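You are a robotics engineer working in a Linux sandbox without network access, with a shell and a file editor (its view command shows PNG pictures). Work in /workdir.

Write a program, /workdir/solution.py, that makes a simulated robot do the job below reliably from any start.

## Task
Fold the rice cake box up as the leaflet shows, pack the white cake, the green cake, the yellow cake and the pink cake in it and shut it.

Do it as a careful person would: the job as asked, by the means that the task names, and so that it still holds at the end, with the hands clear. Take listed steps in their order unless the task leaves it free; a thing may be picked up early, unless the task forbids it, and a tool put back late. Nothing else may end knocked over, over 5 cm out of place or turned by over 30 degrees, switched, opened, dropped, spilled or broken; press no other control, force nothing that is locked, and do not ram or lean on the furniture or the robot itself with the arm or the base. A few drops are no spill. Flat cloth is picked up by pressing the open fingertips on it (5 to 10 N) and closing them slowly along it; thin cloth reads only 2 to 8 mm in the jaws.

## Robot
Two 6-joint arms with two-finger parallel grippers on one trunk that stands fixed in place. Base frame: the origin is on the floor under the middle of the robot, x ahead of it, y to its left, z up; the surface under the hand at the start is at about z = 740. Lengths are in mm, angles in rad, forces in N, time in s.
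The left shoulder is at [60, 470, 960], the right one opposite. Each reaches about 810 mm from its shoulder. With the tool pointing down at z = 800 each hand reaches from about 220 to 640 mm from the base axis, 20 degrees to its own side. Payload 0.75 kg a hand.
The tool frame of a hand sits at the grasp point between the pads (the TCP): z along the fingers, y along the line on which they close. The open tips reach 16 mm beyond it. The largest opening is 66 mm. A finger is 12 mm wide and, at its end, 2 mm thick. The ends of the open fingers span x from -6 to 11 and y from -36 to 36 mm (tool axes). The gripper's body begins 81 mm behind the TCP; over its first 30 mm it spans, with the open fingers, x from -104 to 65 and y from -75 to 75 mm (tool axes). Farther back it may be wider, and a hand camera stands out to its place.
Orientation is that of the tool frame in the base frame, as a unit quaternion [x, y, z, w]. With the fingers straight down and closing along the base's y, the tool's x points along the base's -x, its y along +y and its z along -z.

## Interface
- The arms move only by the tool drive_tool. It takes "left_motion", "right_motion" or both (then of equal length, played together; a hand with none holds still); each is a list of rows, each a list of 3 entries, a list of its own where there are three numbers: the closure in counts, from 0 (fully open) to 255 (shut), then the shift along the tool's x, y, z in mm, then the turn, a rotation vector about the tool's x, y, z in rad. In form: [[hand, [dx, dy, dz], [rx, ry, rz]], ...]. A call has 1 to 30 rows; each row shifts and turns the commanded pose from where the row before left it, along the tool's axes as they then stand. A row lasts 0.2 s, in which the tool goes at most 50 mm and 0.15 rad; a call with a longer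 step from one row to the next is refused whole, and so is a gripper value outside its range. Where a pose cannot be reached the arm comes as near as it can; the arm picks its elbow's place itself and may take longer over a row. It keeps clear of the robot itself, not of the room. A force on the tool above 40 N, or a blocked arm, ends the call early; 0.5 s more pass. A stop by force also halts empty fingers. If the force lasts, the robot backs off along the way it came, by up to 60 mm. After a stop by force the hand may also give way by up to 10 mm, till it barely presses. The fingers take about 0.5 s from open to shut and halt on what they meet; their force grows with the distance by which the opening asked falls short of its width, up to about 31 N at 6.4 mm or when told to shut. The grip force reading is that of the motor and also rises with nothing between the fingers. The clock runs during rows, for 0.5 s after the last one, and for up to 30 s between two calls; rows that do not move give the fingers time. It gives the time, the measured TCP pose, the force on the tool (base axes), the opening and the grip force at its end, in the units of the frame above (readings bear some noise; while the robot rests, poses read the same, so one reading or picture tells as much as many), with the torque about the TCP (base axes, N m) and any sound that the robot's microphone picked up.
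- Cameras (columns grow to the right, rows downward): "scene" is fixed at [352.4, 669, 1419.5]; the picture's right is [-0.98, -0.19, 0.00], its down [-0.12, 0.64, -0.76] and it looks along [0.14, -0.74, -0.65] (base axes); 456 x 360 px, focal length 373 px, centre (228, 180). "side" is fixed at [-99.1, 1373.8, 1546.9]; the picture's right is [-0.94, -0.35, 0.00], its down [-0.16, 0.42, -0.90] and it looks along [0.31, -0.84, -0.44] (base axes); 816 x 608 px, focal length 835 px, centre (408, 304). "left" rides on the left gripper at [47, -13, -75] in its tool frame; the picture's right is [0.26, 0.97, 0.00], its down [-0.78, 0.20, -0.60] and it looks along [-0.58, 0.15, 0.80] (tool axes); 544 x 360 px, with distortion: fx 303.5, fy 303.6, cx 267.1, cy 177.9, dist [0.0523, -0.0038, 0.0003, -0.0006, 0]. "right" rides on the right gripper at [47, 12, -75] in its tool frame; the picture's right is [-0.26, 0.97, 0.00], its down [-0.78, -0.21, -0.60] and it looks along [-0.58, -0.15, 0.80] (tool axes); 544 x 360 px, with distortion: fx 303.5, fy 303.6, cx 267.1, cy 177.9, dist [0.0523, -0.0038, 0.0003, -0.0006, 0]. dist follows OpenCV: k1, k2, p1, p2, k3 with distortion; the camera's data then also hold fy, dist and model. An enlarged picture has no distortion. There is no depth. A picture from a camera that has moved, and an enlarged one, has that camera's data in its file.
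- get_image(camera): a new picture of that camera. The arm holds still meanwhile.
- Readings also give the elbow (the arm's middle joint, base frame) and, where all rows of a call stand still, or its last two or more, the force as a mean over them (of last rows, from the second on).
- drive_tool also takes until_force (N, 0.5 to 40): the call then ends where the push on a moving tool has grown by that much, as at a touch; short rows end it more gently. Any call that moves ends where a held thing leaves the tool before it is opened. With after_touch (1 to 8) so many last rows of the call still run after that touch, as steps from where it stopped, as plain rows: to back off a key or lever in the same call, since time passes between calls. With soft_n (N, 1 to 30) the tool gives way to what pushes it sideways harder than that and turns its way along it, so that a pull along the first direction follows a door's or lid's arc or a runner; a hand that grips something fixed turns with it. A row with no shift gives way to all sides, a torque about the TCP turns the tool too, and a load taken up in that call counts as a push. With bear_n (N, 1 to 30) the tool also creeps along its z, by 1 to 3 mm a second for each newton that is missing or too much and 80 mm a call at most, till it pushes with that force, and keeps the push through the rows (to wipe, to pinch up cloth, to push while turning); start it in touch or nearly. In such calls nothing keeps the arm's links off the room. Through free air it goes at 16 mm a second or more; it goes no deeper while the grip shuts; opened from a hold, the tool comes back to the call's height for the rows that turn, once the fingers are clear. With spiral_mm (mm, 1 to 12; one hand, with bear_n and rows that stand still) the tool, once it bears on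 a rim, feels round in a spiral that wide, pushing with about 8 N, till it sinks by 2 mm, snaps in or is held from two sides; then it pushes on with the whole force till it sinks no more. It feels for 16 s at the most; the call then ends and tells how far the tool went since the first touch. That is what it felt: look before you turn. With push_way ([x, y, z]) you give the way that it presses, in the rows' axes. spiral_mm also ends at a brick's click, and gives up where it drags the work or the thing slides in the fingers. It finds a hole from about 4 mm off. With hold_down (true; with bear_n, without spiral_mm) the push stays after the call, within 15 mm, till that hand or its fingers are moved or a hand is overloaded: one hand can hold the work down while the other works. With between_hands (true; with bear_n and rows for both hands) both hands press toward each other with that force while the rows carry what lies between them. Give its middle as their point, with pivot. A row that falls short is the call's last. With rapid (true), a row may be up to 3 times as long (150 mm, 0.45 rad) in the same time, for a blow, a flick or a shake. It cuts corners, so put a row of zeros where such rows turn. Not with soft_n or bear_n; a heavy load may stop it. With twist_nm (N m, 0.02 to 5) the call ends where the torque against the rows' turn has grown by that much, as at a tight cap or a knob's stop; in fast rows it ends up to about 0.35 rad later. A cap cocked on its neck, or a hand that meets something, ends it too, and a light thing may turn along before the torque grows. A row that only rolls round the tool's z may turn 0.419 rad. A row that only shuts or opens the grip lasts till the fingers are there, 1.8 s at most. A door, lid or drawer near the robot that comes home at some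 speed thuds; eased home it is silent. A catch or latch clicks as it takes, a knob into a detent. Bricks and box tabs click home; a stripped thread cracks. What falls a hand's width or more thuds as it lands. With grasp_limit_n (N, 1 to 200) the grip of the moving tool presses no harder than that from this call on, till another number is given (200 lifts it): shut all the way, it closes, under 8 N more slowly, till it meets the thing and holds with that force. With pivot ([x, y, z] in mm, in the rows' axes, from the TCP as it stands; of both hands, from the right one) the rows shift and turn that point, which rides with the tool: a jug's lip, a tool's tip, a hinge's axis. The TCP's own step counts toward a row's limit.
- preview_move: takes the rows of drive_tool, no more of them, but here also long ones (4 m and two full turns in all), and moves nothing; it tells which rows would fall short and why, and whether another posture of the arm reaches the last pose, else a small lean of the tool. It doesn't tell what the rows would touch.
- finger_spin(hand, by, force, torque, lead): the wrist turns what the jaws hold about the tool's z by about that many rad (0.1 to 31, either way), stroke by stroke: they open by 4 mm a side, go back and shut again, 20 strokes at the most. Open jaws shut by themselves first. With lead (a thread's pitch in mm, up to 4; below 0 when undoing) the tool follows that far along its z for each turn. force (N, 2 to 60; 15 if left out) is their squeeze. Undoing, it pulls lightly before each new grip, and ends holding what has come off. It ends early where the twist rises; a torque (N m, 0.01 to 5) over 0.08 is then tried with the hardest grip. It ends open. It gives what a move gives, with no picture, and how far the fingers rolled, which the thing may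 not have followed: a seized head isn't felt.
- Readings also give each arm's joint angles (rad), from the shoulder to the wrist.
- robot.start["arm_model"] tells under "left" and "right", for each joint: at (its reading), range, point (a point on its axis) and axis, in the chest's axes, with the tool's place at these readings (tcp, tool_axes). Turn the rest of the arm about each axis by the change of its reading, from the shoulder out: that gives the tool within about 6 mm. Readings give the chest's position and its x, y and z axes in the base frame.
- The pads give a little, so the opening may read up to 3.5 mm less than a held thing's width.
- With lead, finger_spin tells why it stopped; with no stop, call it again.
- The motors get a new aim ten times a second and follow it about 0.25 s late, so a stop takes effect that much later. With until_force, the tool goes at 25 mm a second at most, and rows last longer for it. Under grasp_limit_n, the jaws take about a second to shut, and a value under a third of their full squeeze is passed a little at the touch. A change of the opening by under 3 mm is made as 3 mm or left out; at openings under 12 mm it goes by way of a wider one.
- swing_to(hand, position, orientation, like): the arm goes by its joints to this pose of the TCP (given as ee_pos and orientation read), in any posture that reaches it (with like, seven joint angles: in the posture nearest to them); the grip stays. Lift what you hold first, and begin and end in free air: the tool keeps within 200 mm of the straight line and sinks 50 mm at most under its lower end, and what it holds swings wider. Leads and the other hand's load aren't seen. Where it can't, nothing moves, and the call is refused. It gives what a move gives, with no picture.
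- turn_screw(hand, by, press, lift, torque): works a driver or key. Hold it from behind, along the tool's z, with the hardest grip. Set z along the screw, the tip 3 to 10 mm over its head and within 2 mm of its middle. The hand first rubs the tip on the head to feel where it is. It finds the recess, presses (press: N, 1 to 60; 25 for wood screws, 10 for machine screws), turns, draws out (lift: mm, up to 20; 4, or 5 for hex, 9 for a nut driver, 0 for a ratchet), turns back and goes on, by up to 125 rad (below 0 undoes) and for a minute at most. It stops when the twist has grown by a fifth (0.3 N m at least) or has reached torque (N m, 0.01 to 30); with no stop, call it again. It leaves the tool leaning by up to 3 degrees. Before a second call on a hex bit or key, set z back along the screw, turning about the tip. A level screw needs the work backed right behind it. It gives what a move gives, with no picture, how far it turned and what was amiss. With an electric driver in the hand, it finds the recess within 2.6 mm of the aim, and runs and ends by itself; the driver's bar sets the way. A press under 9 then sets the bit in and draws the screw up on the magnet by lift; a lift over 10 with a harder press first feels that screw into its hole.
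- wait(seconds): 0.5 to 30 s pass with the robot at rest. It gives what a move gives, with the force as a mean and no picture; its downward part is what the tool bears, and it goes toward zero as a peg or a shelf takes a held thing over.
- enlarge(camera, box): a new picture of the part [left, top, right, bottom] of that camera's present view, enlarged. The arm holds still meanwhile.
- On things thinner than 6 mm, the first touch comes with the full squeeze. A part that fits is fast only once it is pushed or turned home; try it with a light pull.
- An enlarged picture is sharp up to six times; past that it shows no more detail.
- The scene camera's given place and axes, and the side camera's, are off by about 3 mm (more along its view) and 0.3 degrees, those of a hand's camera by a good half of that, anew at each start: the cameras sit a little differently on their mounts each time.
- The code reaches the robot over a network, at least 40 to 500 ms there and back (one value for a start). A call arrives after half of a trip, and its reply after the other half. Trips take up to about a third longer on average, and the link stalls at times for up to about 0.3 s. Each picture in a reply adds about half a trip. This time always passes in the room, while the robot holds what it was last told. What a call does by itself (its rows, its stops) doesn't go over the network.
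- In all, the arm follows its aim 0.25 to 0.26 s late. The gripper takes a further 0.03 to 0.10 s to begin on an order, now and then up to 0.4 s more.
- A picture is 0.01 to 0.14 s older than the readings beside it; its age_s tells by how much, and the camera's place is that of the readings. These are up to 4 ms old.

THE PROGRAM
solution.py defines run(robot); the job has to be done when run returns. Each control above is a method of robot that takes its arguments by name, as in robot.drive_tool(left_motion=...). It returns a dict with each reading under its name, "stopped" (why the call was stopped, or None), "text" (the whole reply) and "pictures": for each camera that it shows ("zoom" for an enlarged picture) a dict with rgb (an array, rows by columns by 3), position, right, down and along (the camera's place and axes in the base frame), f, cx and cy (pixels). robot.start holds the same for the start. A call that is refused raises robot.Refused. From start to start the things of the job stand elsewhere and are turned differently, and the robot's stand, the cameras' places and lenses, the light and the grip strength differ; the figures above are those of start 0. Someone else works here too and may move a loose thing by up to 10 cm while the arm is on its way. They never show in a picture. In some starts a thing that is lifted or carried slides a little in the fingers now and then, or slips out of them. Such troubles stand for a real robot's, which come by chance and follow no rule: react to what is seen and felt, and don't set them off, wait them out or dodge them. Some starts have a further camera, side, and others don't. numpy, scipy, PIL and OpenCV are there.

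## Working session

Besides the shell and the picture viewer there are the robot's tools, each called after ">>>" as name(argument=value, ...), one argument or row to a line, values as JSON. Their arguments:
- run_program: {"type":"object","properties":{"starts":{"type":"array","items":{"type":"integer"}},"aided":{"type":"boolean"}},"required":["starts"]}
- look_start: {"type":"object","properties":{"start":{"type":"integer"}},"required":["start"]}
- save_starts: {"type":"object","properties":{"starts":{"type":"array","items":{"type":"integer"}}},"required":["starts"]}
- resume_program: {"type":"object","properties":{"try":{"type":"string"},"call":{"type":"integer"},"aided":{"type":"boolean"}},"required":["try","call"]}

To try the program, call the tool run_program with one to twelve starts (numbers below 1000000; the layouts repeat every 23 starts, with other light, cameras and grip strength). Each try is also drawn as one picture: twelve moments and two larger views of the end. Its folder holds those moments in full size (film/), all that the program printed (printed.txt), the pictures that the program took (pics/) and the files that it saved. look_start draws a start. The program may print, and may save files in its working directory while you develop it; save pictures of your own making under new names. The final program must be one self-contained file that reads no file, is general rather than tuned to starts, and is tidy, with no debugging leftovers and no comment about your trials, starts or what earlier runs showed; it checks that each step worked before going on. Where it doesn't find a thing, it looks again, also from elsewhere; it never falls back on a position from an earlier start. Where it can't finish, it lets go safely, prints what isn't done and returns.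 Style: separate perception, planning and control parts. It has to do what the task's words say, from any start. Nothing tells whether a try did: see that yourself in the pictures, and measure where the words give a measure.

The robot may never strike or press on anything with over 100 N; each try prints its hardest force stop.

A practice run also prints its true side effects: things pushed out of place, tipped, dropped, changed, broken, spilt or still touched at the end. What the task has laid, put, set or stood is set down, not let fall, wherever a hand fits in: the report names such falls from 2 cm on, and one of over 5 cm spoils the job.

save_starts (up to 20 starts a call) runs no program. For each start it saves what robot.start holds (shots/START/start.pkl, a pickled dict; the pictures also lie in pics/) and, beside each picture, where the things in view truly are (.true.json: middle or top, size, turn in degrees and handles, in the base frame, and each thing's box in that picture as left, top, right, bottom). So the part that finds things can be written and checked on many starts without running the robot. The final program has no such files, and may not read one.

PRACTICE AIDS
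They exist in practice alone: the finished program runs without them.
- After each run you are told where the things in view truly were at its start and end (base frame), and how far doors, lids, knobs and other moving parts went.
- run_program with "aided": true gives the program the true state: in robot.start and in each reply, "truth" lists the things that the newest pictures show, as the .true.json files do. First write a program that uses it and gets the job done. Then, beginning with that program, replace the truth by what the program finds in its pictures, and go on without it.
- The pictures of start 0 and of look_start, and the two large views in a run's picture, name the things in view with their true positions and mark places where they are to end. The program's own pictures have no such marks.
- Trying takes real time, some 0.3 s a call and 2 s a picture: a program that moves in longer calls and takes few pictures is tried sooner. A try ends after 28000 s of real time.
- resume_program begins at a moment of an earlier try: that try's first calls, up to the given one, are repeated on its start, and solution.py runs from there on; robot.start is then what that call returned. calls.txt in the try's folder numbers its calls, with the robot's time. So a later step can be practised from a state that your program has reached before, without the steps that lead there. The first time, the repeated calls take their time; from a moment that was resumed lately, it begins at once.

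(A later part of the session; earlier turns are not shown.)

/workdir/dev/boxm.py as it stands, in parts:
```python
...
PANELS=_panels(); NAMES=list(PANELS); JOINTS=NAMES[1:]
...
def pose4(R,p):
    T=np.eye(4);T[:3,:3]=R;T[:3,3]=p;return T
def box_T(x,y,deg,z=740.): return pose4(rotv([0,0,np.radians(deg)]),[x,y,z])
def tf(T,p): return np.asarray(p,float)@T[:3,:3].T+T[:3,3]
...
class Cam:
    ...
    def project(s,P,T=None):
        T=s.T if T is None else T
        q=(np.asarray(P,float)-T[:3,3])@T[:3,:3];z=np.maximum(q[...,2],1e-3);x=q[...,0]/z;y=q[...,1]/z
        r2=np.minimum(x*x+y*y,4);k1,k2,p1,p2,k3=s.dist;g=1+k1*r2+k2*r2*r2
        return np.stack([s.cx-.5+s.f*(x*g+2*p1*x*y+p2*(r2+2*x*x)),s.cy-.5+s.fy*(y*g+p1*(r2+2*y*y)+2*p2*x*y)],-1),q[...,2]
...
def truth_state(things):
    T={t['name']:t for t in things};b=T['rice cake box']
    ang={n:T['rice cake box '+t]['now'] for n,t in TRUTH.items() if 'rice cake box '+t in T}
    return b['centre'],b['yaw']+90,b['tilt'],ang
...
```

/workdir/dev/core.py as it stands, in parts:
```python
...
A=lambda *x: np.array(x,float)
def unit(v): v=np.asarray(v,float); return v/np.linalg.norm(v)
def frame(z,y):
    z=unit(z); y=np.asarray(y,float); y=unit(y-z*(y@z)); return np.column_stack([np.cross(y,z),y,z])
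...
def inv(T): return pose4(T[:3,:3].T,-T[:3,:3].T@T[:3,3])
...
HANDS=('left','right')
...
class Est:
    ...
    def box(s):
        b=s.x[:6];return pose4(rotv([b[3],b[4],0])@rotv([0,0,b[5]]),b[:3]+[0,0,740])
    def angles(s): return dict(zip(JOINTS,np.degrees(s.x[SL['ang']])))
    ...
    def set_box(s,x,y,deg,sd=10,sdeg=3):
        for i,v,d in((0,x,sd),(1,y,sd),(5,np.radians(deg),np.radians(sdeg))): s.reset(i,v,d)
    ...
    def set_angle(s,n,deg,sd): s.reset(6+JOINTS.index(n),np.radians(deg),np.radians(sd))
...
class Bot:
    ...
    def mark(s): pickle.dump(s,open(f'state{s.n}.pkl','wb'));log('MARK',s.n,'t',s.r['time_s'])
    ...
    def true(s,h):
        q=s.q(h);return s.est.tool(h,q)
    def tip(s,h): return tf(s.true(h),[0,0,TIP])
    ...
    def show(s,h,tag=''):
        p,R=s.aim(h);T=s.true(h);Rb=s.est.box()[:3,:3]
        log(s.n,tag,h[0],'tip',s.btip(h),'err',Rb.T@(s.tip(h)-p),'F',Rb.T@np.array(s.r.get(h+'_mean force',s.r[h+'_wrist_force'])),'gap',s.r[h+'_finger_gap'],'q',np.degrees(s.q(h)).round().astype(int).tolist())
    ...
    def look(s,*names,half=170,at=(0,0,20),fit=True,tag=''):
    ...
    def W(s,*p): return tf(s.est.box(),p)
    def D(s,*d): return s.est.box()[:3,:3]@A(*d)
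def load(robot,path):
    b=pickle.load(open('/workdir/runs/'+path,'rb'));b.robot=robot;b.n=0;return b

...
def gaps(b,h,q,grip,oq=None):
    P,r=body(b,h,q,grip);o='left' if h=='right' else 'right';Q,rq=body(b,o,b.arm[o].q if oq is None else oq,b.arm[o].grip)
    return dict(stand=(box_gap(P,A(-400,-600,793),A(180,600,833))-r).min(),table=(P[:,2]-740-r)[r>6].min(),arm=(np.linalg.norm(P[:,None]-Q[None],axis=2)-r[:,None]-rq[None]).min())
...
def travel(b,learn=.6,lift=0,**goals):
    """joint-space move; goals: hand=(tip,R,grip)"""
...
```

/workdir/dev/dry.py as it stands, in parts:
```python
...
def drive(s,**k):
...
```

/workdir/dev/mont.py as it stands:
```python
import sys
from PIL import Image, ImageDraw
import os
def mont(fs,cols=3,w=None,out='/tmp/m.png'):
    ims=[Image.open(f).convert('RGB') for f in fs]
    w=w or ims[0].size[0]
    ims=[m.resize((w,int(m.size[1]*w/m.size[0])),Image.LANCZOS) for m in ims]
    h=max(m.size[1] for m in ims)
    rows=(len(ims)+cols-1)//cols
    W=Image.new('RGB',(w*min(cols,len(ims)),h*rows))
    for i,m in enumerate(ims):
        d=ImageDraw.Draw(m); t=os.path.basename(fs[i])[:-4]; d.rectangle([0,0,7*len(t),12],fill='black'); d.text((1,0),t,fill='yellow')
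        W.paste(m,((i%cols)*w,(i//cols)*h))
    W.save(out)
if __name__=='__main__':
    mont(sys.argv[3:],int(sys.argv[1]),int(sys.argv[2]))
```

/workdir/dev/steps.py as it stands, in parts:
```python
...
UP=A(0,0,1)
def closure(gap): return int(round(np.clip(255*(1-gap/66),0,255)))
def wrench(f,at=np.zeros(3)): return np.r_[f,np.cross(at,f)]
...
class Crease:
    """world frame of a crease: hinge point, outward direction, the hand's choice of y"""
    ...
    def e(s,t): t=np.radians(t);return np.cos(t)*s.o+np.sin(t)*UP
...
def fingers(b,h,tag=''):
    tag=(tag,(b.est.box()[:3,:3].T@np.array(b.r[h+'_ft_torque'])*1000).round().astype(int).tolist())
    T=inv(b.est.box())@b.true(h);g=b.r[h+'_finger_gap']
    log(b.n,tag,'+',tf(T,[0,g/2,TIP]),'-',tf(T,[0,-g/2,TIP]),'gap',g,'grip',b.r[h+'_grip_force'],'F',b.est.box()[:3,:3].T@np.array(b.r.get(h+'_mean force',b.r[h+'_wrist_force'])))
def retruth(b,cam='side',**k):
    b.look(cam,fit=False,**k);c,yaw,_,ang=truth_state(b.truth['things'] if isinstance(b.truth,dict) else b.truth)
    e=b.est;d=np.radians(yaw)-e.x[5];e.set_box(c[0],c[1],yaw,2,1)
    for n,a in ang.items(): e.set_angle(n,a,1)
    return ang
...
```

```bash
cd /workdir; cat dev/steps.py; cat solution.py; cat dev/dry.py; cat dev/last.sh
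```

```text
from core import *
UP=A(0,0,1)
def closure(gap): return int(round(np.clip(255*(1-gap/66),0,255)))
def wrench(f,at=np.zeros(3)): return np.r_[f,np.cross(at,f)]
def calibrate(b,h,L):
    sh=b.kin[h].pt[1]
    for p,tilt,side,yaw in L:
        p=A(*p);rad=unit((p-sh)*A(1,1,0));tan=np.cross([0,0,1],rad)
        R=rot(tan,-tilt)@rot(rad,side)@rot([0,0,1],yaw)@DOWN
        b.drive(step=45,turn=.14,learn=.7,**{h:[(p,R)]});b.look(h)
class Crease:
    """world frame of a crease: hinge point, outward direction, the hand's choice of y"""
    def __init__(s,b,hinge,out,r,flip=1):
        s.H=b.W(*hinge,1.5);s.o=b.D(*out,0);s.r=r;s.flip=flip
    def e(s,t): t=np.radians(t);return np.cos(t)*s.o+np.sin(t)*UP
    def R(s,lean): return frame(-s.e(90+lean),s.flip*s.e(lean))
def pry(b,h,c,d=12,N=16,S=8,top=40,turn=.07):
    a=c.H-d*c.o+1.5*UP;l0=-1.5;mid=a+33*c.e(l0)
    travel(b,lift=20,**{h:(mid+30*UP,c.R(l0),0)})
    b.drive(learn=.8,**{h:[(mid+8*UP,)]});b.drive(learn=.8,**{h:[(mid+6*UP,)]});b.show(h,'over')
    gap=lambda l:c.r*np.sqrt(1-((1.5+d*np.sin(np.radians(l))+1.5)/c.r)**2)+d*np.cos(np.radians(l))
    pose=lambda l,g:(a+gap(l)/2*c.e(l),c.R(l),g,wrench(-N*UP,-gap(l)/2*c.e(l)))
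    b.drive(step=4,fstep=4,**{h:[(mid,),(mid,None,None,wrench(-N*UP,-33*c.o))]});b.show(h,'pressed')
    b.arm[h].grip=255;b.drive(hold=5,grasp_limit_n=S,**{h:[pose(l0,255)]});b.show(h,'shut')
    b.drive(turn=turn,**{h:[pose(l,255) for l in np.linspace(l0,top,11)[1:]]});b.show(h,'pried')
def fingers(b,h,tag=''):
    tag=(tag,(b.est.box()[:3,:3].T@np.array(b.r[h+'_ft_torque'])*1000).round().astype(int).tolist())
    T=inv(b.est.box())@b.true(h);g=b.r[h+'_finger_gap']
    log(b.n,tag,'+',tf(T,[0,g/2,TIP]),'-',tf(T,[0,-g/2,TIP]),'gap',g,'grip',b.r[h+'_grip_force'],'F',b.est.box()[:3,:3].T@np.array(b.r.get(h+'_mean force',b.r[h+'_wrist_force'])))
def retruth(b,cam='side',**k):
    b.look(cam,fit=False,**k);c,yaw,_,ang=truth_state(b.truth['things'] if isinstance(b.truth,dict) else b.truth)
    e=b.est;d=np.radians(yaw)-e.x[5];e.set_box(c[0],c[1],yaw,2,1)
    for n,a in ang.items(): e.set_angle(n,a,1)
    return ang
def overfold(b,h,c,t0,top,depth=14,start=48,back=90):
    edge=lambda t:c.H+c.r*c.e(t)
    R=c.R(start-90);n=c.e(start-90);g=30
    depth=min(depth,(c.r*np.sin(np.radians(t0))-4)/np.sin(np.radians(start-4.5)))
    B=edge(t0)+1.5*c.e(t0-90)-depth*c.e(start-4.5)
    mid=B+2.5*n-g/2*n
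    travel(b,lift=10,**{h:(mid+25*c.e(start)+10*UP,R,closure(g))})
    b.drive(learn=.8,**{h:[(mid+14*c.e(start),)]});b.drive(step=8,hold=1,**{h:[(mid,)]});fingers(b,h,'under')
    g1=3+depth*np.tan(np.radians(start-t0))*.8
    b.drive(step=6,**{h:[(B-g1/2*n,None,closure(g1+4))]})
    rp=c.r-depth;b.arm[h].grip=255
    b.drive(step=6,grasp_limit_n=8,hold=2,**{h:[(edge(t)-depth*c.e(start),) for t in np.linspace(t0,start,5)[1:]]});fingers(b,h,'pinched')
    b.look('side',at=tf(inv(b.est.box()),c.H),half=90,fit=False)
    b.drive(turn=.149,grasp_limit_n=20,hold=1,**{h:[(c.H+rp*c.e(t),c.R(t-90)) for t in np.linspace(start,top,12)[1:]]});fingers(b,h,'over')
    b.look('side',at=tf(inv(b.est.box()),c.H),half=90,fit=False)
    b.drive(turn=.149,**{h:[(c.H+rp*c.e(t),c.R(t-90)) for t in np.linspace(top,back,7)[1:]]});fingers(b,h,'back')
    b.arm[h].grip=closure(25);b.drive(hold=1,**{h:[(None,)]});b.drive(learn=.7,**{h:[(c.H+(c.r+25)*c.e(back),)]})
import sys; sys.path.insert(0,'/workdir/dev')
from steps import *
def run(robot):
    b=load(robot,'024_start1/state41.pkl');e=b.est;h='left'
    for top in (148,162,176):
        c=Crease(b,(0,86.5),(0,1),49.3);rp=38
        b.drive(learn=.8,**{h:[(c.H+70*c.e(80),c.R(-10),closure(45))]});b.drive(**{h:[(c.H+rp*c.e(80),)]})
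        b.arm[h].grip=255;b.drive(hold=3,grasp_limit_n=15,**{h:[(None,)]})
        b.drive(turn=.149,**{h:[(c.H+rp*c.e(t),c.R(t-90)) for t in np.linspace(80,128,7)[1:]]})
        g=12;B=lambda t,l:(c.H+rp*c.e(t)+1.5*c.e(t-90)-g/2*c.e(l),c.R(l),closure(g))
        b.arm[h].grip=closure(g)
        b.drive(turn=.149,step=6,hold=1,**{h:[B(t,l) for t,l in zip(np.linspace(130,top,5),np.linspace(38,15,5))]});fingers(b,h)
        b.look('side',at=(0,66,20),half=90,fit=False)
        b.drive(learn=.8,**{h:[B(130,15),(c.H+65*c.e(110),c.R(0)),(c.H+75*c.e(85),)]});retruth(b,half=200);b.mark()
"""dry run of solution.py on a perfect follower: python3 dev/dry.py STATE.pkl"""
import sys,os,runpy;sys.path.insert(0,'/workdir/dev');os.makedirs('/tmp/dry',exist_ok=True);os.chdir('/tmp/dry');open('log.txt','w')
import core;from core import *
def call(s,name,**k):
    s.n+=1
    return dict(stopped=None,text='',pictures={})
worst={}
old=Bot.drive
def drive(s,**k):
    q0={h:s.arm[h].q.copy() for h in HANDS};hs=[h for h in HANDS if h in k];k['learn']=0
    s.trace=[];r=old(s,**k)
    for h in HANDS: s.r[h+'_joint angles']=np.insert(s.arm[h].q,2,0)
    for h in hs:
        G=[gaps(s,h,qq[h],s.arm[h].grip,qq.get('left' if h=='right' else 'right')) for qq in s.trace]
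        m={a:min(g[a] for g in G) for a in G[0]};Q=np.degrees([qq[h] for qq in s.trace])
        if m['stand']<10 or m['table']<2 or m['arm']<12 or np.abs(Q[:,4]).min()<12: print('WARN',s.n,h,{a:round(v) for a,v in m.items()},'q5min',np.abs(Q[:,4]).min().round(),Q[-1].round())
    s.rows=getattr(s,'rows',0)+len(s.trace);return r
import steps;steps.retruth=lambda *a,**k:{n:0 for n in JOINTS};steps.fingers=lambda *a:None
Bot.call=call;Bot.drive=drive;Bot.look=lambda s,*a,**k:None;Bot.mark=lambda s:None;Bot.learn=lambda *a:None
runpy.run_path('/workdir/solution.py')['run'](None)
print(''.join(l for l in open('log.txt') if l.startswith('!!')),'dry ok')
#!/bin/bash
# last.sh [cols] [width]: log and montage of the newest run
cd /workdir; d=$(ls -d runs/* | tail -1); echo $d $(tail -1 $d/calls.txt); cat $d/log.txt; rm -f /tmp/m.png
ls $d/v*.png >/dev/null 2>&1 && python3 dev/mont.py ${1:-3} ${2:-456} $d/v*.png
true
```

View /workdir/start0/pics/000_scene.png

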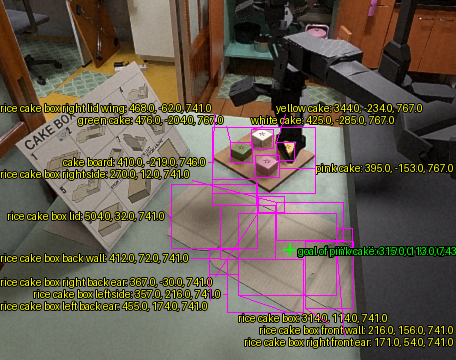

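```bash
cd /workdir; ls shots/1 shots/1/pics; python3 -c "
import json
d=json.load(open('shots/1/pics/000_scene.true.json'))
print(json.dumps(d)[:5000])"
```

```text
shots/1:
pics
start.pkl

shots/1/pics:
000_left.json
000_left.png
000_left.true.json
000_right.json
000_right.png
000_right.true.json
000_scene.json
000_scene.png
000_scene.true.json
000_side.json
000_side.png
000_side.true.json
{"time_s": 0.0, "things": [{"name": "rice cake box", "centre": [379.0, 185.0, 741.0], "size": [173.0, 163.0, 3.0], "yaw": -81.0, "tilt": 0, "foot_top_z": [740.0, 743.0], "box": [147, 151, 219, 196]}, {"name": "white cake", "centre": [490.0, -224.0, 767.0], "size": [50.0, 48.0, 30.0], "yaw": 96.0, "tilt": 0, "foot_top_z": [752.0, 782.0], "box": [241, 248, 269, 276]}, {"name": "rice cake box inside", "top": [380.0, 185.0, 743.0], "size": [146.0, 126.0], "yaw": -81.0}, {"name": "green cake", "centre": [477.0, -129.0, 767.0], "size": [50.0, 48.0, 30.0], "yaw": 104.0, "tilt": 0, "foot_top_z": [752.0, 782.0], "box": [226, 221, 253, 247]}, {"name": "yellow cake", "centre": [395.0, -237.0, 767.0], "size": [50.0, 48.0, 30.0], "yaw": 92.0, "tilt": 0, "foot_top_z": [752.0, 782.0], "box": [200, 259, 226, 287]}, {"name": "pink cake", "centre": [381.0, -142.0, 767.0], "size": [50.0, 48.0, 30.0], "yaw": 100.0, "tilt": 0, "foot_top_z": [752.0, 782.0], "box": [187, 230, 213, 257]}, {"name": "cake board", "centre": [436.0, -183.0, 746.0], "size": [220.0, 220.0, 12.0], "yaw": 98.0, "tilt": 0, "foot_top_z": [740.0, 752.0], "box": [168, 218, 292, 310]}, {"name": "rice cake box right front ear", "centre": [290.0, 59.0, 741.0], "handles": [[267.0, 60.0, 741.0]], "moves": "turns", "axis": [-0.15, 0.99, 0.0], "pivot": [319.0, 63.0, 741.0], "now": -0.0, "shut_open": [90.0, 0.0], "box": [140, 196, 166, 210]},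 {"name": "rice cake box wall top", "centre": [246.0, 164.0, 741.0], "moves": "turns", "axis": [-0.15, 0.99, 0.0], "pivot": [250.0, 165.0, 741.0], "now": -0.0, "shut_open": [90.0, 0.0], "box": [128, 165, 142, 200]}, {"name": "rice cake box front wall", "centre": [274.0, 169.0, 741.0], "moves": "turns", "axis": [-0.15, 0.99, 0.0], "pivot": [298.0, 173.0, 741.0], "now": -0.0, "shut_open": [90.0, 0.0], "box": [129, 161, 161, 200]}, {"name": "rice cake box inner wall", "centre": [219.0, 160.0, 741.0], "handles": [[203.0, 158.0, 741.0]], "moves": "turns", "axis": [-0.15, 0.99, 0.0], "pivot": [243.0, 164.0, 741.0], "now": -0.0, "shut_open": [90.0, 0.0], "box": [111, 165, 140, 203]}, {"name": "rice cake box right side", "centre": [396.0, 75.0, 741.0], "moves": "turns", "axis": [-0.99, -0.15, 0.0], "pivot": [392.0, 100.0, 741.0], "now": 0.0, "shut_open": [90.0, 0.0], "box": [162, 183, 224, 207]}, {"name": "rice cake box left front ear", "centre": [255.0, 278.0, 741.0], "handles": [[235.0, 265.0, 741.0]], "moves": "turns", "axis": [-0.15, 0.99, 0.0], "pivot": [284.0, 283.0, 741.0], "now": -0.0, "shut_open": [90.0, 0.0], "box": [125, 153, 147, 165]}, {"name": "rice cake box left side", "centre": [362.0, 295.0, 741.0], "moves": "turns", "axis": [0.99, 0.15, 0.0], "pivot": [365.0, 271.0, 741.0], "now": 0.0, "shut_open": [90.0, 0.0], "box": [144, 143, 198, 161]}, {"name": "rice cake box right back ear", "centre": [500.0, 92.0, 741.0], "handles": [[520.0, 99.0, 741.0]], "moves": "turns", "axis": [0.15, -0.99, 0.0], "pivot": [473.0, 87.0, 741.0], "now": 0.0, "shut_open": [90.0, 0.0], "box": [219, 180, 242, 193]}, {"name": "rice cake box back wall", "centre": [484.0, 202.0, 741.0], "moves": "turns", "axis": [0.15, -0.99, 0.0], "pivot": [459.0, 198.0, 741.0], "now": -0.0, "shut_open": [90.0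, 0.0], "box": [200, 148, 236, 183]}]}
```

```bash
cd /workdir; cat >> dev/steps.py <<'EOF'
def radial(b,h,p): return unit((p-b.kin[h].pt[1])*A(1,1,0))
def leaning(b,h,p,tilt,flip=1):
    rad=radial(b,h,p);tan=np.cross(UP,rad);t=np.radians(tilt)
    return frame(np.sin(t)*rad-np.cos(t)*UP,flip*tan)
def hold_base(b,h,u,v,tilt=30,N=14,grip=0):
    p=b.W(u,v,3+1.5+5.5*np.sin(np.radians(tilt)));R=leaning(b,h,p,tilt)
    travel(b,lift=20,**{h:(p+60*UP,R,grip)})
    b.drive(learn=.8,**{h:[(p+10*UP,)]})
    b.drive(step=5,fstep=4,**{h:[(p-1.5*UP,),(None,None,None,-N*UP)]});b.show(h,'holding')
def let_go(b,h,up=70):
    p=b.tip(h);b.drive(fstep=8,**{h:[(p,None,None,0),(p+up*UP,)]})
EOF
cat > solution.py <<'EOF'
import sys; sys.path.insert(0,'/workdir/dev')
from steps import *
def run(robot):
    b=load(robot,'023_start1/state12.pkl');e=b.est;h='left'
    retruth(b,half=200)
    hold_base(b,'right',0,-40,tilt=32)
    R=frame(b.D(0,-.35,-1),b.D(0,1,0))
    b.drive(learn=.8,left=[(b.W(0,125,80),R,255),(b.W(0,120,36),)])
    b.drive(step=8,left=[(b.W(0,86,38),),(b.W(0,64,31),)],hold=1);b.show(h);b.look('side',at=(0,66,20),half=110,fit=False)
    b.drive(step=5,left=[(b.W(0,55,20),)],hold=1);b.show(h);b.look('side',at=(0,66,20),half=110,fit=False)
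    b.drive(step=5,left=[(b.W(0,51,10),),(None,None,None,-4*UP)],hold=1);b.show(h);b.look('side',at=(0,66,20),half=110,fit=False)
    b.drive(step=15,left=[(b.W(0,64,34),None,None,0),(b.W(0,120,50),),(b.W(0,125,90),)]);retruth(b,half=200);b.mark()
EOF
python3 dev/dry.py
```

```text
 dry ok
```

>>> resume_program(
  try="023_start1",
  call=61,
  aided=true,
)

```text
start 1: the program ran to its end; ended at 114 s after 13 calls; force stops 0; side effects: cake box is still touched; picture: runs/026_start1/film.png
truly, at the start (base frame, mm): rice cake box middle [379.0, 185.0, 741.0], turned -81.0 degrees; white cake middle [490.0, -224.0, 767.0], turned 96.0 degrees; rice cake box inside top [380.0, 185.0, 743.0], turned -81.0 degrees; green cake middle [477.0, -129.0, 767.0], turned 104.0 degrees; yellow cake middle [395.0, -237.0, 767.0], turned 92.0 degrees; pink cake middle [381.0, -142.0, 767.0], turned 100.0 degrees; cake board middle [436.0, -183.0, 746.0], turned 98.0 degrees; rice cake box right front ear middle [290.0, 59.0, 741.0], turned to -0.0 degrees (shut 90.0, open 0.0); rice cake box wall top middle [246.0, 164.0, 741.0], turned to -0.0 degrees (shut 90.0, open 0.0); rice cake box front wall middle [274.0, 169.0, 741.0], turned to -0.0 degrees (shut 90.0, open 0.0); rice cake box inner wall middle [219.0, 160.0, 741.0], turned to -0.0 degrees (shut 90.0, open 0.0); rice cake box right side middle [396.0, 75.0, 741.0], turned to 0.0 degrees (shut 90.0, open 0.0); rice cake box left front ear middle [255.0, 278.0, 741.0], turned to -0.0 degrees (shut 90.0, open 0.0); rice cake box left side middle [362.0, 295.0, 741.0], turned to 0.0 degrees (shut 90.0, open 0.0); rice cake box right back ear middle [500.0, 92.0, 741.0], turned to 0.0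 degrees (shut 90.0, open 0.0); rice cake box back wall middle [484.0, 202.0, 741.0], turned to -0.0 degrees (shut 90.0, open 0.0)
truly, at the end (base frame, mm): rice cake box middle [385.0, 165.0, 741.0], turned -79.0 degrees; white cake middle [490.0, -224.0, 767.0], turned 96.0 degrees; rice cake box inside top [386.0, 165.0, 743.0], turned -79.0 degrees; green cake middle [477.0, -129.0, 767.0], turned 104.0 degrees; yellow cake middle [395.0, -237.0, 767.0], turned 92.0 degrees; pink cake middle [381.0, -142.0, 767.0], turned 100.0 degrees; rice cake box right side middle [406.0, 56.0, 742.0], turned to 1.1 degrees (shut 90.0, open 0.0); rice cake box left side middle [368.0, 251.0, 766.0], turned to 87.4 degrees (shut 90.0, open 0.0); rice cake box front wall middle [280.0, 145.0, 742.0], turned to 0.2 degrees (shut 90.0, open 0.0); rice cake box right front ear middle [300.0, 35.0, 742.0], turned to 0.1 degrees (shut 90.0, open 0.0); rice cake box back wall middle [489.0, 185.0, 742.0], turned to 0.1 degrees (shut 90.0, open 0.0); rice cake box wall top middle [253.0, 139.0, 742.0], turned to -0.1 degrees (shut 90.0, open 0.0); rice cake box left back ear middle [463.0, 286.0, 765.0], turned to -36.1 degrees (shut 90.0, open 0.0); rice cake box left front ear middle [265.0, 248.0, 765.0], turned to -36.1 degrees (shut 90.0, open 0.0); rice cake box right back ear middle [509.0, 76.0, 742.0], turned to 1.1 degrees (shut 90.0, open 0.0); rice cake box inner wall middle [226.0, 134.0, 742.0], turned to -0.0 degrees (shut 90.0, open 0.0)
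truly, parts that move: rice cake box right front ear turns from 90 (shut) to 0 (open) degrees: -0 at the start, -0 to 0.1 on the way, 0.1 at the end; rice cake box wall top turns from 90 (shut) to 0 (open) degrees: -0 at the start, -0.1 to -0 on the way, -0.1 at the end; rice cake box front wall turns from 90 (shut) to 0 (open) degrees: -0 at the start, -0 to 0.2 on the way, 0.2 at the end; rice cake box inner wall turns from 90 (shut) to 0 (open) degrees: -0 at the start, -0 to -0 on the way, -0 at the end; rice cake box right side turns from 90 (shut) to 0 (open) degrees: 0 at the start, 0 to 1.1 on the way, 1.1 at the end; rice cake box left front ear turns from 90 (shut) to 0 (open) degrees: -0 at the start, -74.3 to -0 on the way, -36.1 at the end; rice cake box left side turns from 90 (shut) to 0 (open) degrees: 0 at the start, 0 to 159.9 on the way, 87.4 at the end; rice cake box right back ear turns from 90 (shut) to 0 (open) degrees: 0 at the start, 0 to 1.1 on the way, 1.1 at the end
```

```bash
cd /workdir; dev/last.sh 3 400
```

```text
runs/026_start1 74 114.1 s enlarge
1  TRUE [384.0, 166.0, 742.0] 11.0 0 sideL=70 sideR=1
4 holding r tip [-1.8, -36.8, 5.9] err [-1.8, 3.2, 0.0] F [-0.4, -0.3, 13.9] gap 65.7 q [62, 62, 51, 0, 35, 0]
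6  l tip [0.7, 68.6, 31.6] err [0.7, 4.6, 0.6] F [-5.3, 7.2, 3.3] gap 0.0 q [27, 21, 122, 37, 29, 14]
7  TRUE [384.0, 166.0, 741.0] 11.0 0 sideL=124 sideR=1 bearR=1
8  l tip [0.8, 59.3, 23.6] err [0.8, 4.3, 3.6] F [-7.1, 9.7, 13.2] gap 0.0 q [28, 23, 121, 39, 28, 13]
9  TRUE [384.0, 165.0, 741.0] 11.0 0 sideL=143 sideR=1 fearL=-18 bearL=-18 bearR=1
10  l tip [1.5, 53.3, 14.5] err [1.5, 2.3, 4.5] F [-6.1, 7.0, 16.2] gap 0.0 q [29, 25, 120, 40, 27, 12]
11  TRUE [385.0, 165.0, 741.0] 11.0 0 sideL=160 sideR=1 fearL=-74 bearL=-74 bearR=1
13  TRUE [385.0, 165.0, 741.0] 11.0 0 sideL=87 sideR=1 fearL=-36 bearL=-36 bearR=1
MARK 13 t 113.8
```

View /tmp/m.png

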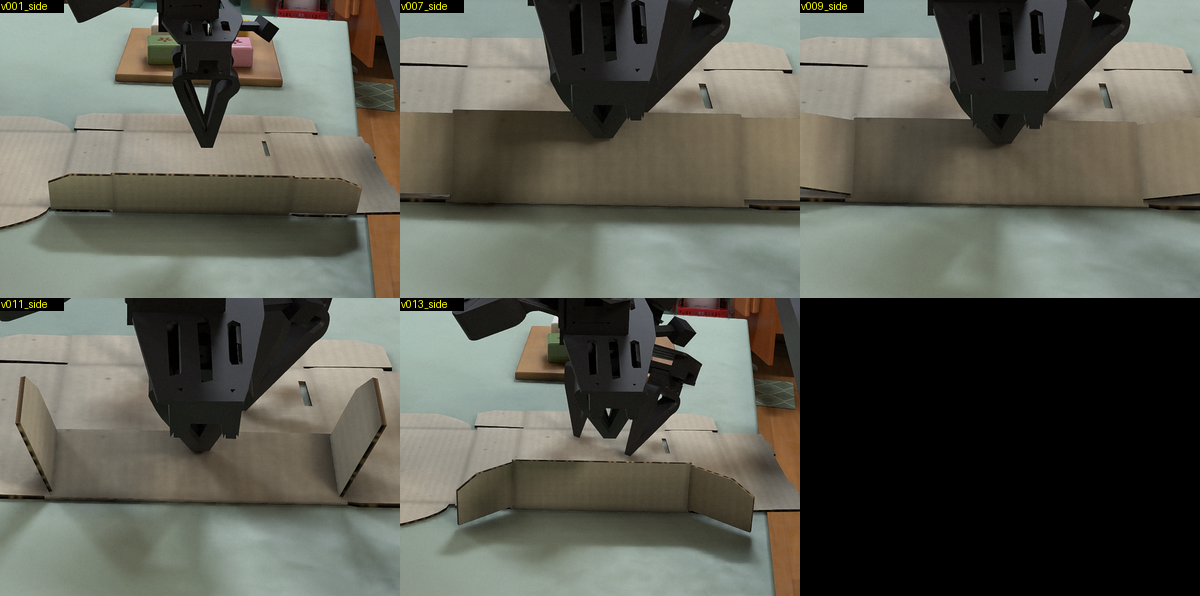

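```bash
cd /workdir
cat > dev/top.py <<'EOF'
import sys,pickle,json;sys.path.insert(0,'/workdir/dev')
from boxm import *
X0,X1,Y0,Y1,S=60,900,-380,680,3.6
xs=np.arange(X1,X0,-S);ys=np.arange(Y1,Y0,-S);G=np.stack(np.meshgrid(xs,ys,indexing='ij'),-1);G=np.dstack([G,np.full(G.shape[:2],740.)])
ims=[]
for s in range(23):
    st=pickle.load(open(f'shots/{s}/start.pkl','rb'));c=Cam(st['pictures']['scene']);px,z=c.project(G)
    im=cv2.remap(c.rgb,px[...,0].astype('f4'),px[...,1].astype('f4'),cv2.INTER_LINEAR)
    T=json.load(open(f'shots/{s}/pics/000_scene.true.json'))['things'];cen,yaw,_,_=truth_state(T);B=box_T(cen[0],cen[1],yaw)
    P=lambda p:(int((Y1-p[1])/S),int((X1-p[0])/S))
    for n in NAMES: cv2.polylines(im,[np.array([P(tf(B,[*q,0])) for q in PANELS[n]['poly']])],True,(255,0,255),1)
    cv2.line(im,P((180,600)),P((180,-380)),(255,255,0),1);cv2.circle(im,P((60,-470)),int(700/S),(0,0,255),1)
    cv2.putText(im,f'{s}: {cen[0]:.0f},{cen[1]:.0f},{yaw:.0f}',(3,14),0,.5,(255,0,0),2);ims.append(im)
ims.append(ims[0]*0)
cv2.imwrite('/tmp/m.png',np.vstack([np.hstack(ims[i:i+6]) for i in range(0,24,6)])[...,::-1])
EOF
python3 dev/top.py
```

```text
(no output)
```

View /tmp/m.png

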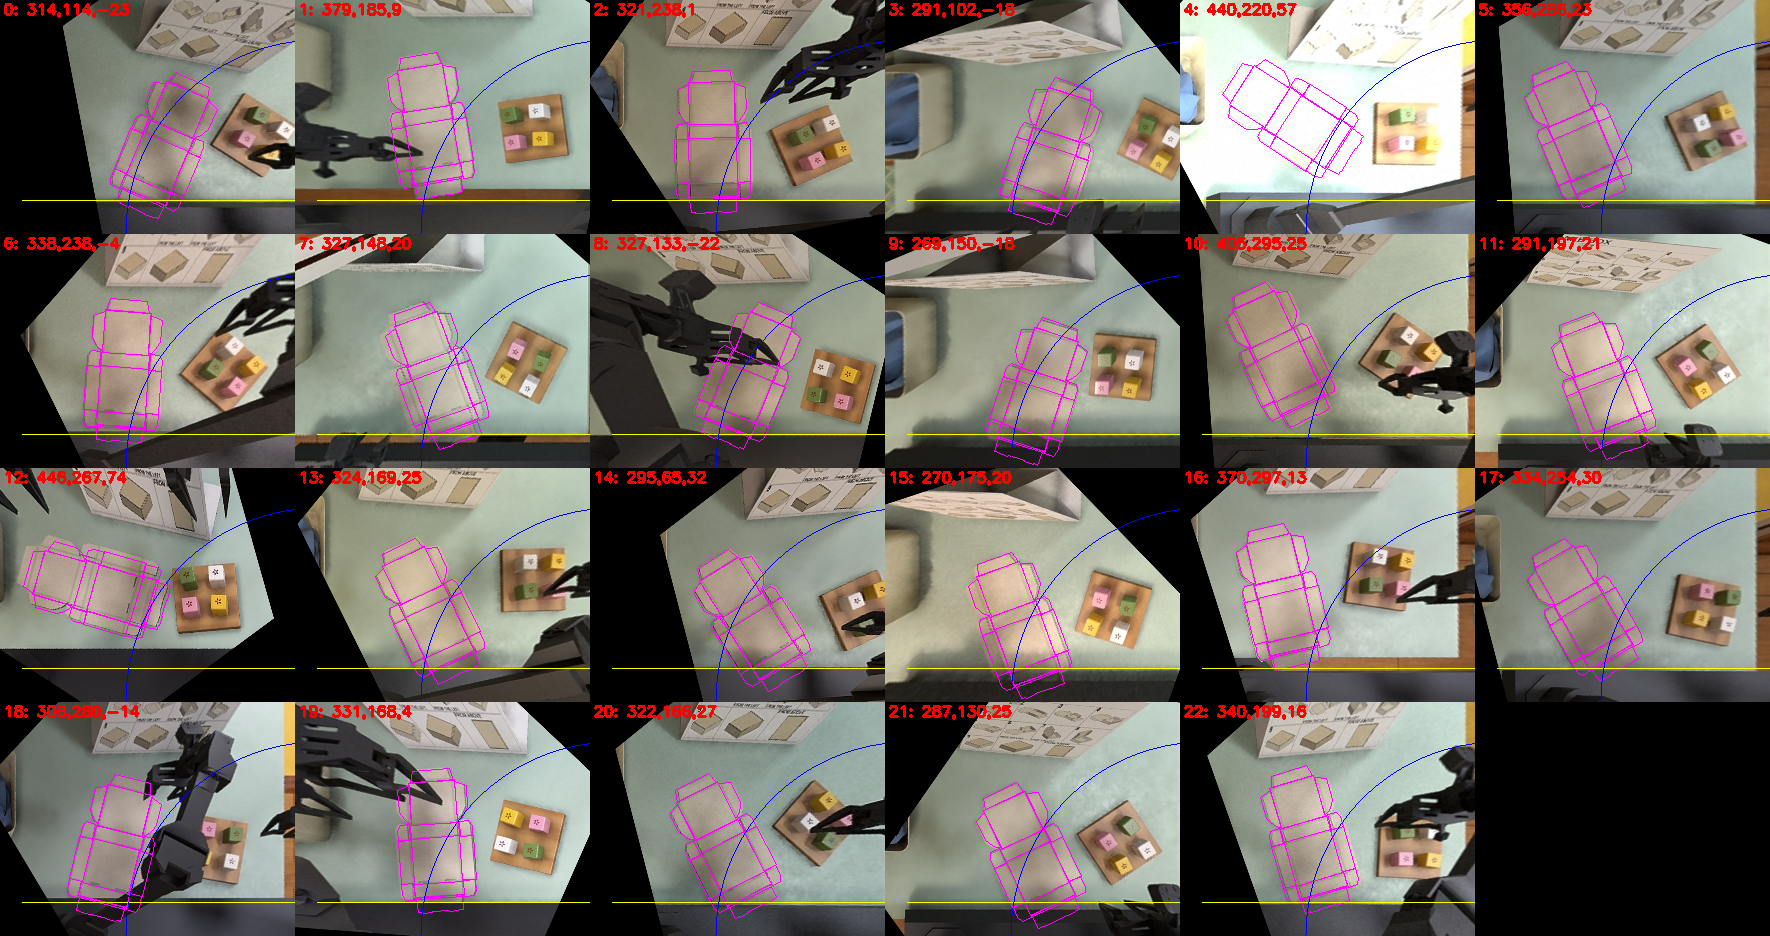

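```bash
cd /workdir; cat > solution.py <<'EOF'
import sys; sys.path.insert(0,'/workdir/dev')
from steps import *
def run(robot):
    b=load(robot,'016_start1/state24.pkl');e=b.est;h='left'
    hold_base(b,'right',0,-45,tilt=36,N=16)
    c=Crease(b,(0,86.5),(0,1),49.3);first=True
    for tau,N,F in ((42,6,6),(42,6,12),(28,6,6),(28,6,12),(15,6,6),(15,6,12),(15,14,12)):
        R=c.R(-tau);g=closure(30 if tau<20 else 20);y=R[:,1];half=33*(1-g/255)
        tip=lambda r,z:c.H+r*c.o+(z-1.5+2*np.sin(np.radians(tau)))*UP-half*y*np.sign(y@c.o)
        if first: travel(b,lift=20,left=(tip(60,40),R,g));first=False
        g=255;R=c.R(-tau)
        # the outer finger is the lower one when the hand leans outward
        g=closure(24);half=12
        b.drive(learn=.8,left=[(tip(58,14),R,g)]);b.drive(learn=.8,left=[(tip(56,8),)])
        b.drive(step=5,left=[(tip(56,0),),(None,None,None,-N*UP)])
        b.drive(step=4,hold=2,left=[(tip(49,0),),(None,None,None,-N*UP-F*c.o)]);fingers(b,h,f'{tau},{N},{F}')
        b.look('side',at=(0,130,0),half=60,fit=False)
        ang=truth_state(b.truth['things'] if isinstance(b.truth,dict) else b.truth)[3]
        b.drive(fstep=5,left=[(tip(58,0),None,None,0),(tip(60,14),)])
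        if ang.get('sideL',0)>4: break
    retruth(b,half=200);b.mark()
EOF
python3 dev/dry.py 2>&1 | tail -5
```

```text
 dry ok
```

>>> resume_program(
  try="016_start1",
  call=24,
  aided=true,
)

```text
start 1: the program ran to its end; ended at 112 s after 47 calls; force stops 1, the hardest at 40 N; side effects: cake box is still touched; picture: runs/027_start1/film.png
truly, at the start (base frame, mm): rice cake box middle [379.0, 185.0, 741.0], turned -81.0 degrees; white cake middle [490.0, -224.0, 767.0], turned 96.0 degrees; rice cake box inside top [380.0, 185.0, 743.0], turned -81.0 degrees; green cake middle [477.0, -129.0, 767.0], turned 104.0 degrees; yellow cake middle [395.0, -237.0, 767.0], turned 92.0 degrees; pink cake middle [381.0, -142.0, 767.0], turned 100.0 degrees; cake board middle [436.0, -183.0, 746.0], turned 98.0 degrees; rice cake box right front ear middle [290.0, 59.0, 741.0], turned to -0.0 degrees (shut 90.0, open 0.0); rice cake box wall top middle [246.0, 164.0, 741.0], turned to -0.0 degrees (shut 90.0, open 0.0); rice cake box front wall middle [274.0, 169.0, 741.0], turned to -0.0 degrees (shut 90.0, open 0.0); rice cake box inner wall middle [219.0, 160.0, 741.0], turned to -0.0 degrees (shut 90.0, open 0.0); rice cake box right side middle [396.0, 75.0, 741.0], turned to 0.0 degrees (shut 90.0, open 0.0); rice cake box left front ear middle [255.0, 278.0, 741.0], turned to -0.0 degrees (shut 90.0, open 0.0); rice cake box left side middle [362.0, 295.0, 741.0], turned to 0.0 degrees (shut 90.0, open 0.0); rice cake box right back ear middle [500.0, 92.0, 741.0], turned to 0.0 degrees (shut 90.0, open 0.0); rice cake box back wall middle [484.0, 202.0, 741.0], turned to -0.0 degrees (shut 90.0, open 0.0)
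truly, at the end (base frame, mm): rice cake box middle [381.0, 156.0, 741.0], turned -76.0 degrees; white cake middle [490.0, -224.0, 767.0], turned 96.0 degrees; rice cake box inside top [383.0, 156.0, 743.0], turned -76.0 degrees; green cake middle [477.0, -129.0, 767.0], turned 104.0 degrees; yellow cake middle [395.0, -237.0, 767.0], turned 92.0 degrees; pink cake middle [381.0, -142.0, 767.0], turned 100.0 degrees; rice cake box left side middle [355.0, 264.0, 742.0], turned to 0.1 degrees (shut 90.0, open 0.0); rice cake box right side middle [408.0, 48.0, 742.0], turned to 0.1 degrees (shut 90.0, open 0.0); rice cake box front wall middle [278.0, 131.0, 742.0], turned to 0.0 degrees (shut 90.0, open 0.0); rice cake box left back ear middle [458.0, 289.0, 742.0], turned to 0.1 degrees (shut 90.0, open 0.0); rice cake box back wall middle [485.0, 181.0, 741.0], turned to 0.0 degrees (shut 90.0, open 0.0); rice cake box wall top middle [251.0, 124.0, 742.0], turned to -0.0 degrees (shut 90.0, open 0.0); rice cake box right front ear middle [303.0, 23.0, 742.0], turned to 0.1 degrees (shut 90.0, open 0.0); rice cake box left front ear middle [251.0, 238.0, 742.0], turned to 0.1 degrees (shut 90.0, open 0.0); rice cake box right back ear middle [510.0, 73.0, 742.0], turned to 0.1 degrees (shut 90.0, open 0.0); rice cake box inner wall middle [224.0, 118.0, 742.0], turned to -0.0 degrees (shut 90.0, open 0.0)
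truly, parts that move: rice cake box right front ear turns from 90 (shut) to 0 (open) degrees: -0 at the start, -0 to 0.1 on the way, 0.1 at the end; rice cake box wall top turns from 90 (shut) to 0 (open) degrees: -0 at the start, -0 to -0 on the way, -0 at the end; rice cake box front wall turns from 90 (shut) to 0 (open) degrees: -0 at the start, -0 to 0.1 on the way, 0 at the end; rice cake box inner wall turns from 90 (shut) to 0 (open) degrees: -0 at the start, -0 to -0 on the way, -0 at the end; rice cake box right side turns from 90 (shut) to 0 (open) degrees: 0 at the start, 0 to 0.1 on the way, 0.1 at the end; rice cake box left front ear turns from 90 (shut) to 0 (open) degrees: -0 at the start, -0 to 0.1 on the way, 0.1 at the end; rice cake box left side turns from 90 (shut) to 0 (open) degrees: 0 at the start, 0 to 0.1 on the way, 0.1 at the end; rice cake box right back ear turns from 90 (shut) to 0 (open) degrees: 0 at the start, 0 to 0.1 on the way, 0.1 at the end
```

```bash
cd /workdir; dev/last.sh 4 300
```

```text
runs/027_start1 71 111.2 s enlarge
3 holding r tip [-1.6, -44.5, 6.4] err [-1.6, 0.5, 0.1] F [-0.2, 0.3, 18.0] gap 65.9 q [63, 62, 53, -1, 29, 0]
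8 ('42,6,6', [370, 105, -160]) + [2.5, 136.0, 1.5] - [2.7, 118.5, 17.2] gap 23.5 grip 0.1 F [-4.5, 14.2, 14.9]
9  TRUE [379.0, 185.0, 741.0] 9.0 0 
STOP 14 stopped in row 7 (left hand): the force on the tool passed its limit at 40 N (the readings are from after the stop); the commanded pose is now the measured one
14 ('42,6,12', [31, 5, 10]) + [3.7, 137.0, 1.7] - [4.0, 119.6, 17.2] gap 23.3 grip 0.1 F [0.1, -1.0, -0.2]
15  TRUE [379.0, 185.0, 741.0] 9.0 0 
20 ('28,6,6', [151, -135, -20]) + [-5.1, 126.6, 1.1] - [-5.1, 105.8, 12.4] gap 23.7 grip 0.5 F [-3.5, 5.6, 5.3]
21  TRUE [380.0, 176.0, 741.0] 10.0 0 
26 ('28,6,12', [96, -35, 40]) + [-15.0, 106.4, 2.0] - [-14.9, 86.0, 13.9] gap 23.7 grip 0.2 F [-3.8, 2.8, 2.7]
27  TRUE [381.0, 156.0, 742.0] 14.0 0 
32 ('15,6,6', [117, -28, 40]) + [-6.6, 123.4, 0.7] - [-6.3, 100.6, 7.2] gap 23.7 grip 0.8 F [-2.3, 4.6, 4.9]
33  TRUE [381.0, 156.0, 741.0] 14.0 0 
38 ('15,6,12', [-50, 68, 0]) + [-15.4, 105.9, 2.2] - [-15.1, 83.5, 9.1] gap 23.5 grip 0.4 F [-1.3, 1.2, 1.6]
39  TRUE [381.0, 156.0, 741.0] 14.0 0 
44 ('15,14,12', [220, -84, 40]) + [-5.4, 118.7, 0.7] - [-4.8, 95.6, 7.6] gap 24.1 grip 2.0 F [-0.9, 9.9, 10.4]
45  TRUE [381.0, 156.0, 741.0] 14.0 0 
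47  TRUE [381.0, 156.0, 741.0] 14.0 0 
MARK 47 t 111.0
```

```bash
cd /workdir
cat >> dev/steps.py <<'EOF'
def truth_ang(b): return truth_state(b.truth['things'] if isinstance(b.truth,dict) else b.truth)[3]
def carry(b,x,y,deg,h='left',wall='sideL',u=0):
    s=1 if wall=='sideL' else -1;c=Crease(b,(u,86.5*s),(0,s),49.3,s);t=b.est.angles()[wall];p=c.H+28*c.e(t);R=c.R(t-90)
    travel(b,lift=15,**{h:(c.H+75*c.e(t),R,closure(40))});b.drive(learn=.8,**{h:[(c.H+58*c.e(t),)]});b.drive(step=15,learn=.6,**{h:[(p,)]})
    b.arm[h].grip=255;b.drive(hold=4,grasp_limit_n=25,**{h:[(None,)]});fingers(b,h,'pinched')
    B=b.est.box();X=b.est.x;x0=A(X[0],X[1],np.degrees(X[5]));G=inv(B)@pose4(R,p);W=[]
    for k in np.linspace(0,1,9)[1:]:
        T=box_T(*(x0+k*(A(x,y,deg)-x0)))@G;W.append((T[:3,3]+2*UP,T[:3,:3]))
    G0=inv(b.true(h))@B
    b.drive(step=15,turn=.07,learn=.8,**{h:W});b.drive(hold=1,**{h:[(T[:3,3],)]})
    B=b.true(h)@G0;b.est.set_box(B[0,3],B[1,3],np.degrees(np.arctan2(B[1,0],B[0,0])),5,3)
    b.arm[h].grip=closure(40);b.drive(hold=1,**{h:[(None,)]});b.drive(learn=.6,**{h:[(T[:3,3]+60*UP,)]})
def pry2(b,h,c,N=18,S=13,top=32,turn=.05):
    d=min(14,62-c.r);a=c.H-d*c.o+1.5*UP;l0=-2;mid=a+33*c.e(l0)
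    travel(b,lift=20,**{h:(mid+35*UP,c.R(l0),0)})
    b.drive(learn=.8,**{h:[(mid+8*UP,)]});b.drive(learn=.8,**{h:[(mid+6*UP,)]})
    gap=lambda l:c.r*np.sqrt(1-((3+d*np.sin(np.radians(l)))/c.r)**2)+d*np.cos(np.radians(l))
    pose=lambda l,g,n=N,k=1:(a+gap(l)/2*c.e(l),c.R(l),g,wrench(-n*UP,-k*gap(l)/2*c.e(l)))
    b.drive(step=4,fstep=4,**{h:[(mid,),(mid,None,None,wrench(-10*UP,-10*c.o))]})
    b.arm[h].grip=255;b.drive(hold=4,grasp_limit_n=4,**{h:[pose(l0,255,10,.3)]});fingers(b,h,'touch')
    b.drive(fstep=4,**{h:[pose(l0,255,N,.8)]})
    b.drive(hold=2,grasp_limit_n=S,**{h:[pose(l0,255,N,.8)]});fingers(b,h,'shut')
    b.drive(turn=turn,**{h:[pose(l,255) for l in np.linspace(l0,top,11)[1:]]});fingers(b,h,'pried');held=b.r[h+'_finger_gap']>c.r-6
    b.arm[h].grip=0;p,R=b.tip(h),b.true(h)[:3,:3]
    b.drive(fstep=8,**{h:[(p,R,0,0),(p+8*UP+4*c.o,),(p+40*UP+10*c.o,c.R(10))]});return held
def sweep(b,h,c,t0,top,lean=10,push=3):
    R=c.R(-lean);f=c.e(90-lean-4.5);mid=lambda B:B-33*c.e(-lean)
    def tip(t,depth=12):
        C=c.H+c.r*c.e(t)+1.5*c.e(t-90)
        if t>=85.5-lean: return C-depth*c.e(t)
        return C-min(depth,(C[2]-740.5)/f[2])*f
    p0=tip(t0)
    travel(b,lift=15,**{h:(mid(p0+7*c.o+25*UP),R,0)});b.drive(learn=.8,**{h:[(mid(p0+7*c.o+5*UP),)]})
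    low=(p0[2]<743)*3*UP
    b.drive(step=4,hold=1,**{h:[(mid(p0+6*c.o),None,None,-low),(mid(p0),None,None,-low),(None,None,None,-push*c.o-low)]});fingers(b,h,'engaged')
    s0=np.linalg.norm(c.H+c.r*c.e(t0)+1.5*c.e(t0-90)-p0)
    T=np.arange(t0+8,top+7.9,8).clip(0,top);W=[]
    for t in T:
        w=np.clip((50-t)/25,0,1);F=-push*w*c.e(t)+1.5*c.e(t+90)
        W.append((mid(tip(t,s0+(12-s0)*np.clip((t-25)/35,0,1))),None,None,F))
    b.drive(step=9,hold=2,**{h:W});fingers(b,h,'over');b.look('scene',at=tf(inv(b.est.box()),c.H),half=110,fit=False)
    b.drive(step=20,**{h:[(mid(tip(t)),None,None,0) for t in (min(top,130),90)]+[(mid(c.H+c.r*c.e(55)+10*c.o),),(mid(c.H+c.r*c.e(55)+10*c.o+35*UP),)]})
EOF
cat > solution.py <<'EOF'
import sys; sys.path.insert(0,'/workdir/dev')
from steps import *
def run(robot):
    b=load(robot,'026_start1/state13.pkl');e=b.est;h='left'
    let_go(b,'right');b.drive(right=[(A(330,-40,900),)])
    carry(b,390,200,30)
    for n in ('sideL','fearL','bearL'): e.set_angle(n,e.angles()[n],5)
    b.look('scene',half=330,at=(60,0,0));b.look('left');retruth(b);b.mark()
    hold_base(b,'right',-108,0,tilt=30)
    c=Crease(b,(35,-86.5),(0,-1),49.3,-1)
    pry2(b,h,c);t0=retruth(b)['sideR'];b.mark()
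    c=Crease(b,(35,-86.5),(0,-1),49.3,-1)
    sweep(b,h,c,t0,163);retruth(b);b.mark()
EOF
cat > dev/dry.py <<'EOF'
"""dry run of solution.py on a perfect follower"""
import sys,os,runpy;sys.path.insert(0,'/workdir/dev');os.makedirs('/tmp/dry',exist_ok=True);os.chdir('/tmp/dry');open('log.txt','w')
import core;from core import *
def call(s,name,**k):
    s.n+=1
    return dict(stopped=None,text='',pictures={})
old=Bot.drive
def drive(s,**k):
    hs=[h for h in HANDS if h in k];k['learn']=0
    s.trace=[];r=old(s,**k)
    for h in HANDS: s.r[h+'_joint angles']=np.insert(s.arm[h].q,2,0)
    for h in hs:
        G=[gaps(s,h,qq[h],s.arm[h].grip,qq.get('left' if h=='right' else 'right')) for qq in s.trace]
        m={a:min(g[a] for g in G) for a in G[0]};Q=np.degrees([qq[h] for qq in s.trace])
        if m['stand']<10 or m['table']<2 or m['arm']<12 or np.abs(Q[:,4]).min()<12: print('WARN',s.n,sys._getframe(1).f_code.co_name,sys._getframe(1).f_lineno,h,{a:round(v) for a,v in m.items()},'q5min',np.abs(Q[:,4]).min().round(),Q[-1].round())
    s.rows=getattr(s,'rows',0)+len(s.trace);return r
import steps;steps.retruth=lambda b,*a,**k:{n:max(v,7) for n,v in b.est.angles().items()};steps.fingers=lambda *a:None
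Bot.call=call;Bot.drive=drive;Bot.look=lambda s,*a,**k:None;Bot.mark=lambda s:None;Bot.learn=lambda *a:None
runpy.run_path('/workdir/solution.py')['run'](None)
print(''.join(l for l in open('log.txt') if l.startswith('!!')),'dry ok')
EOF
python3 dev/dry.py 2>&1 | tail -12
```

```text
 dry ok
```

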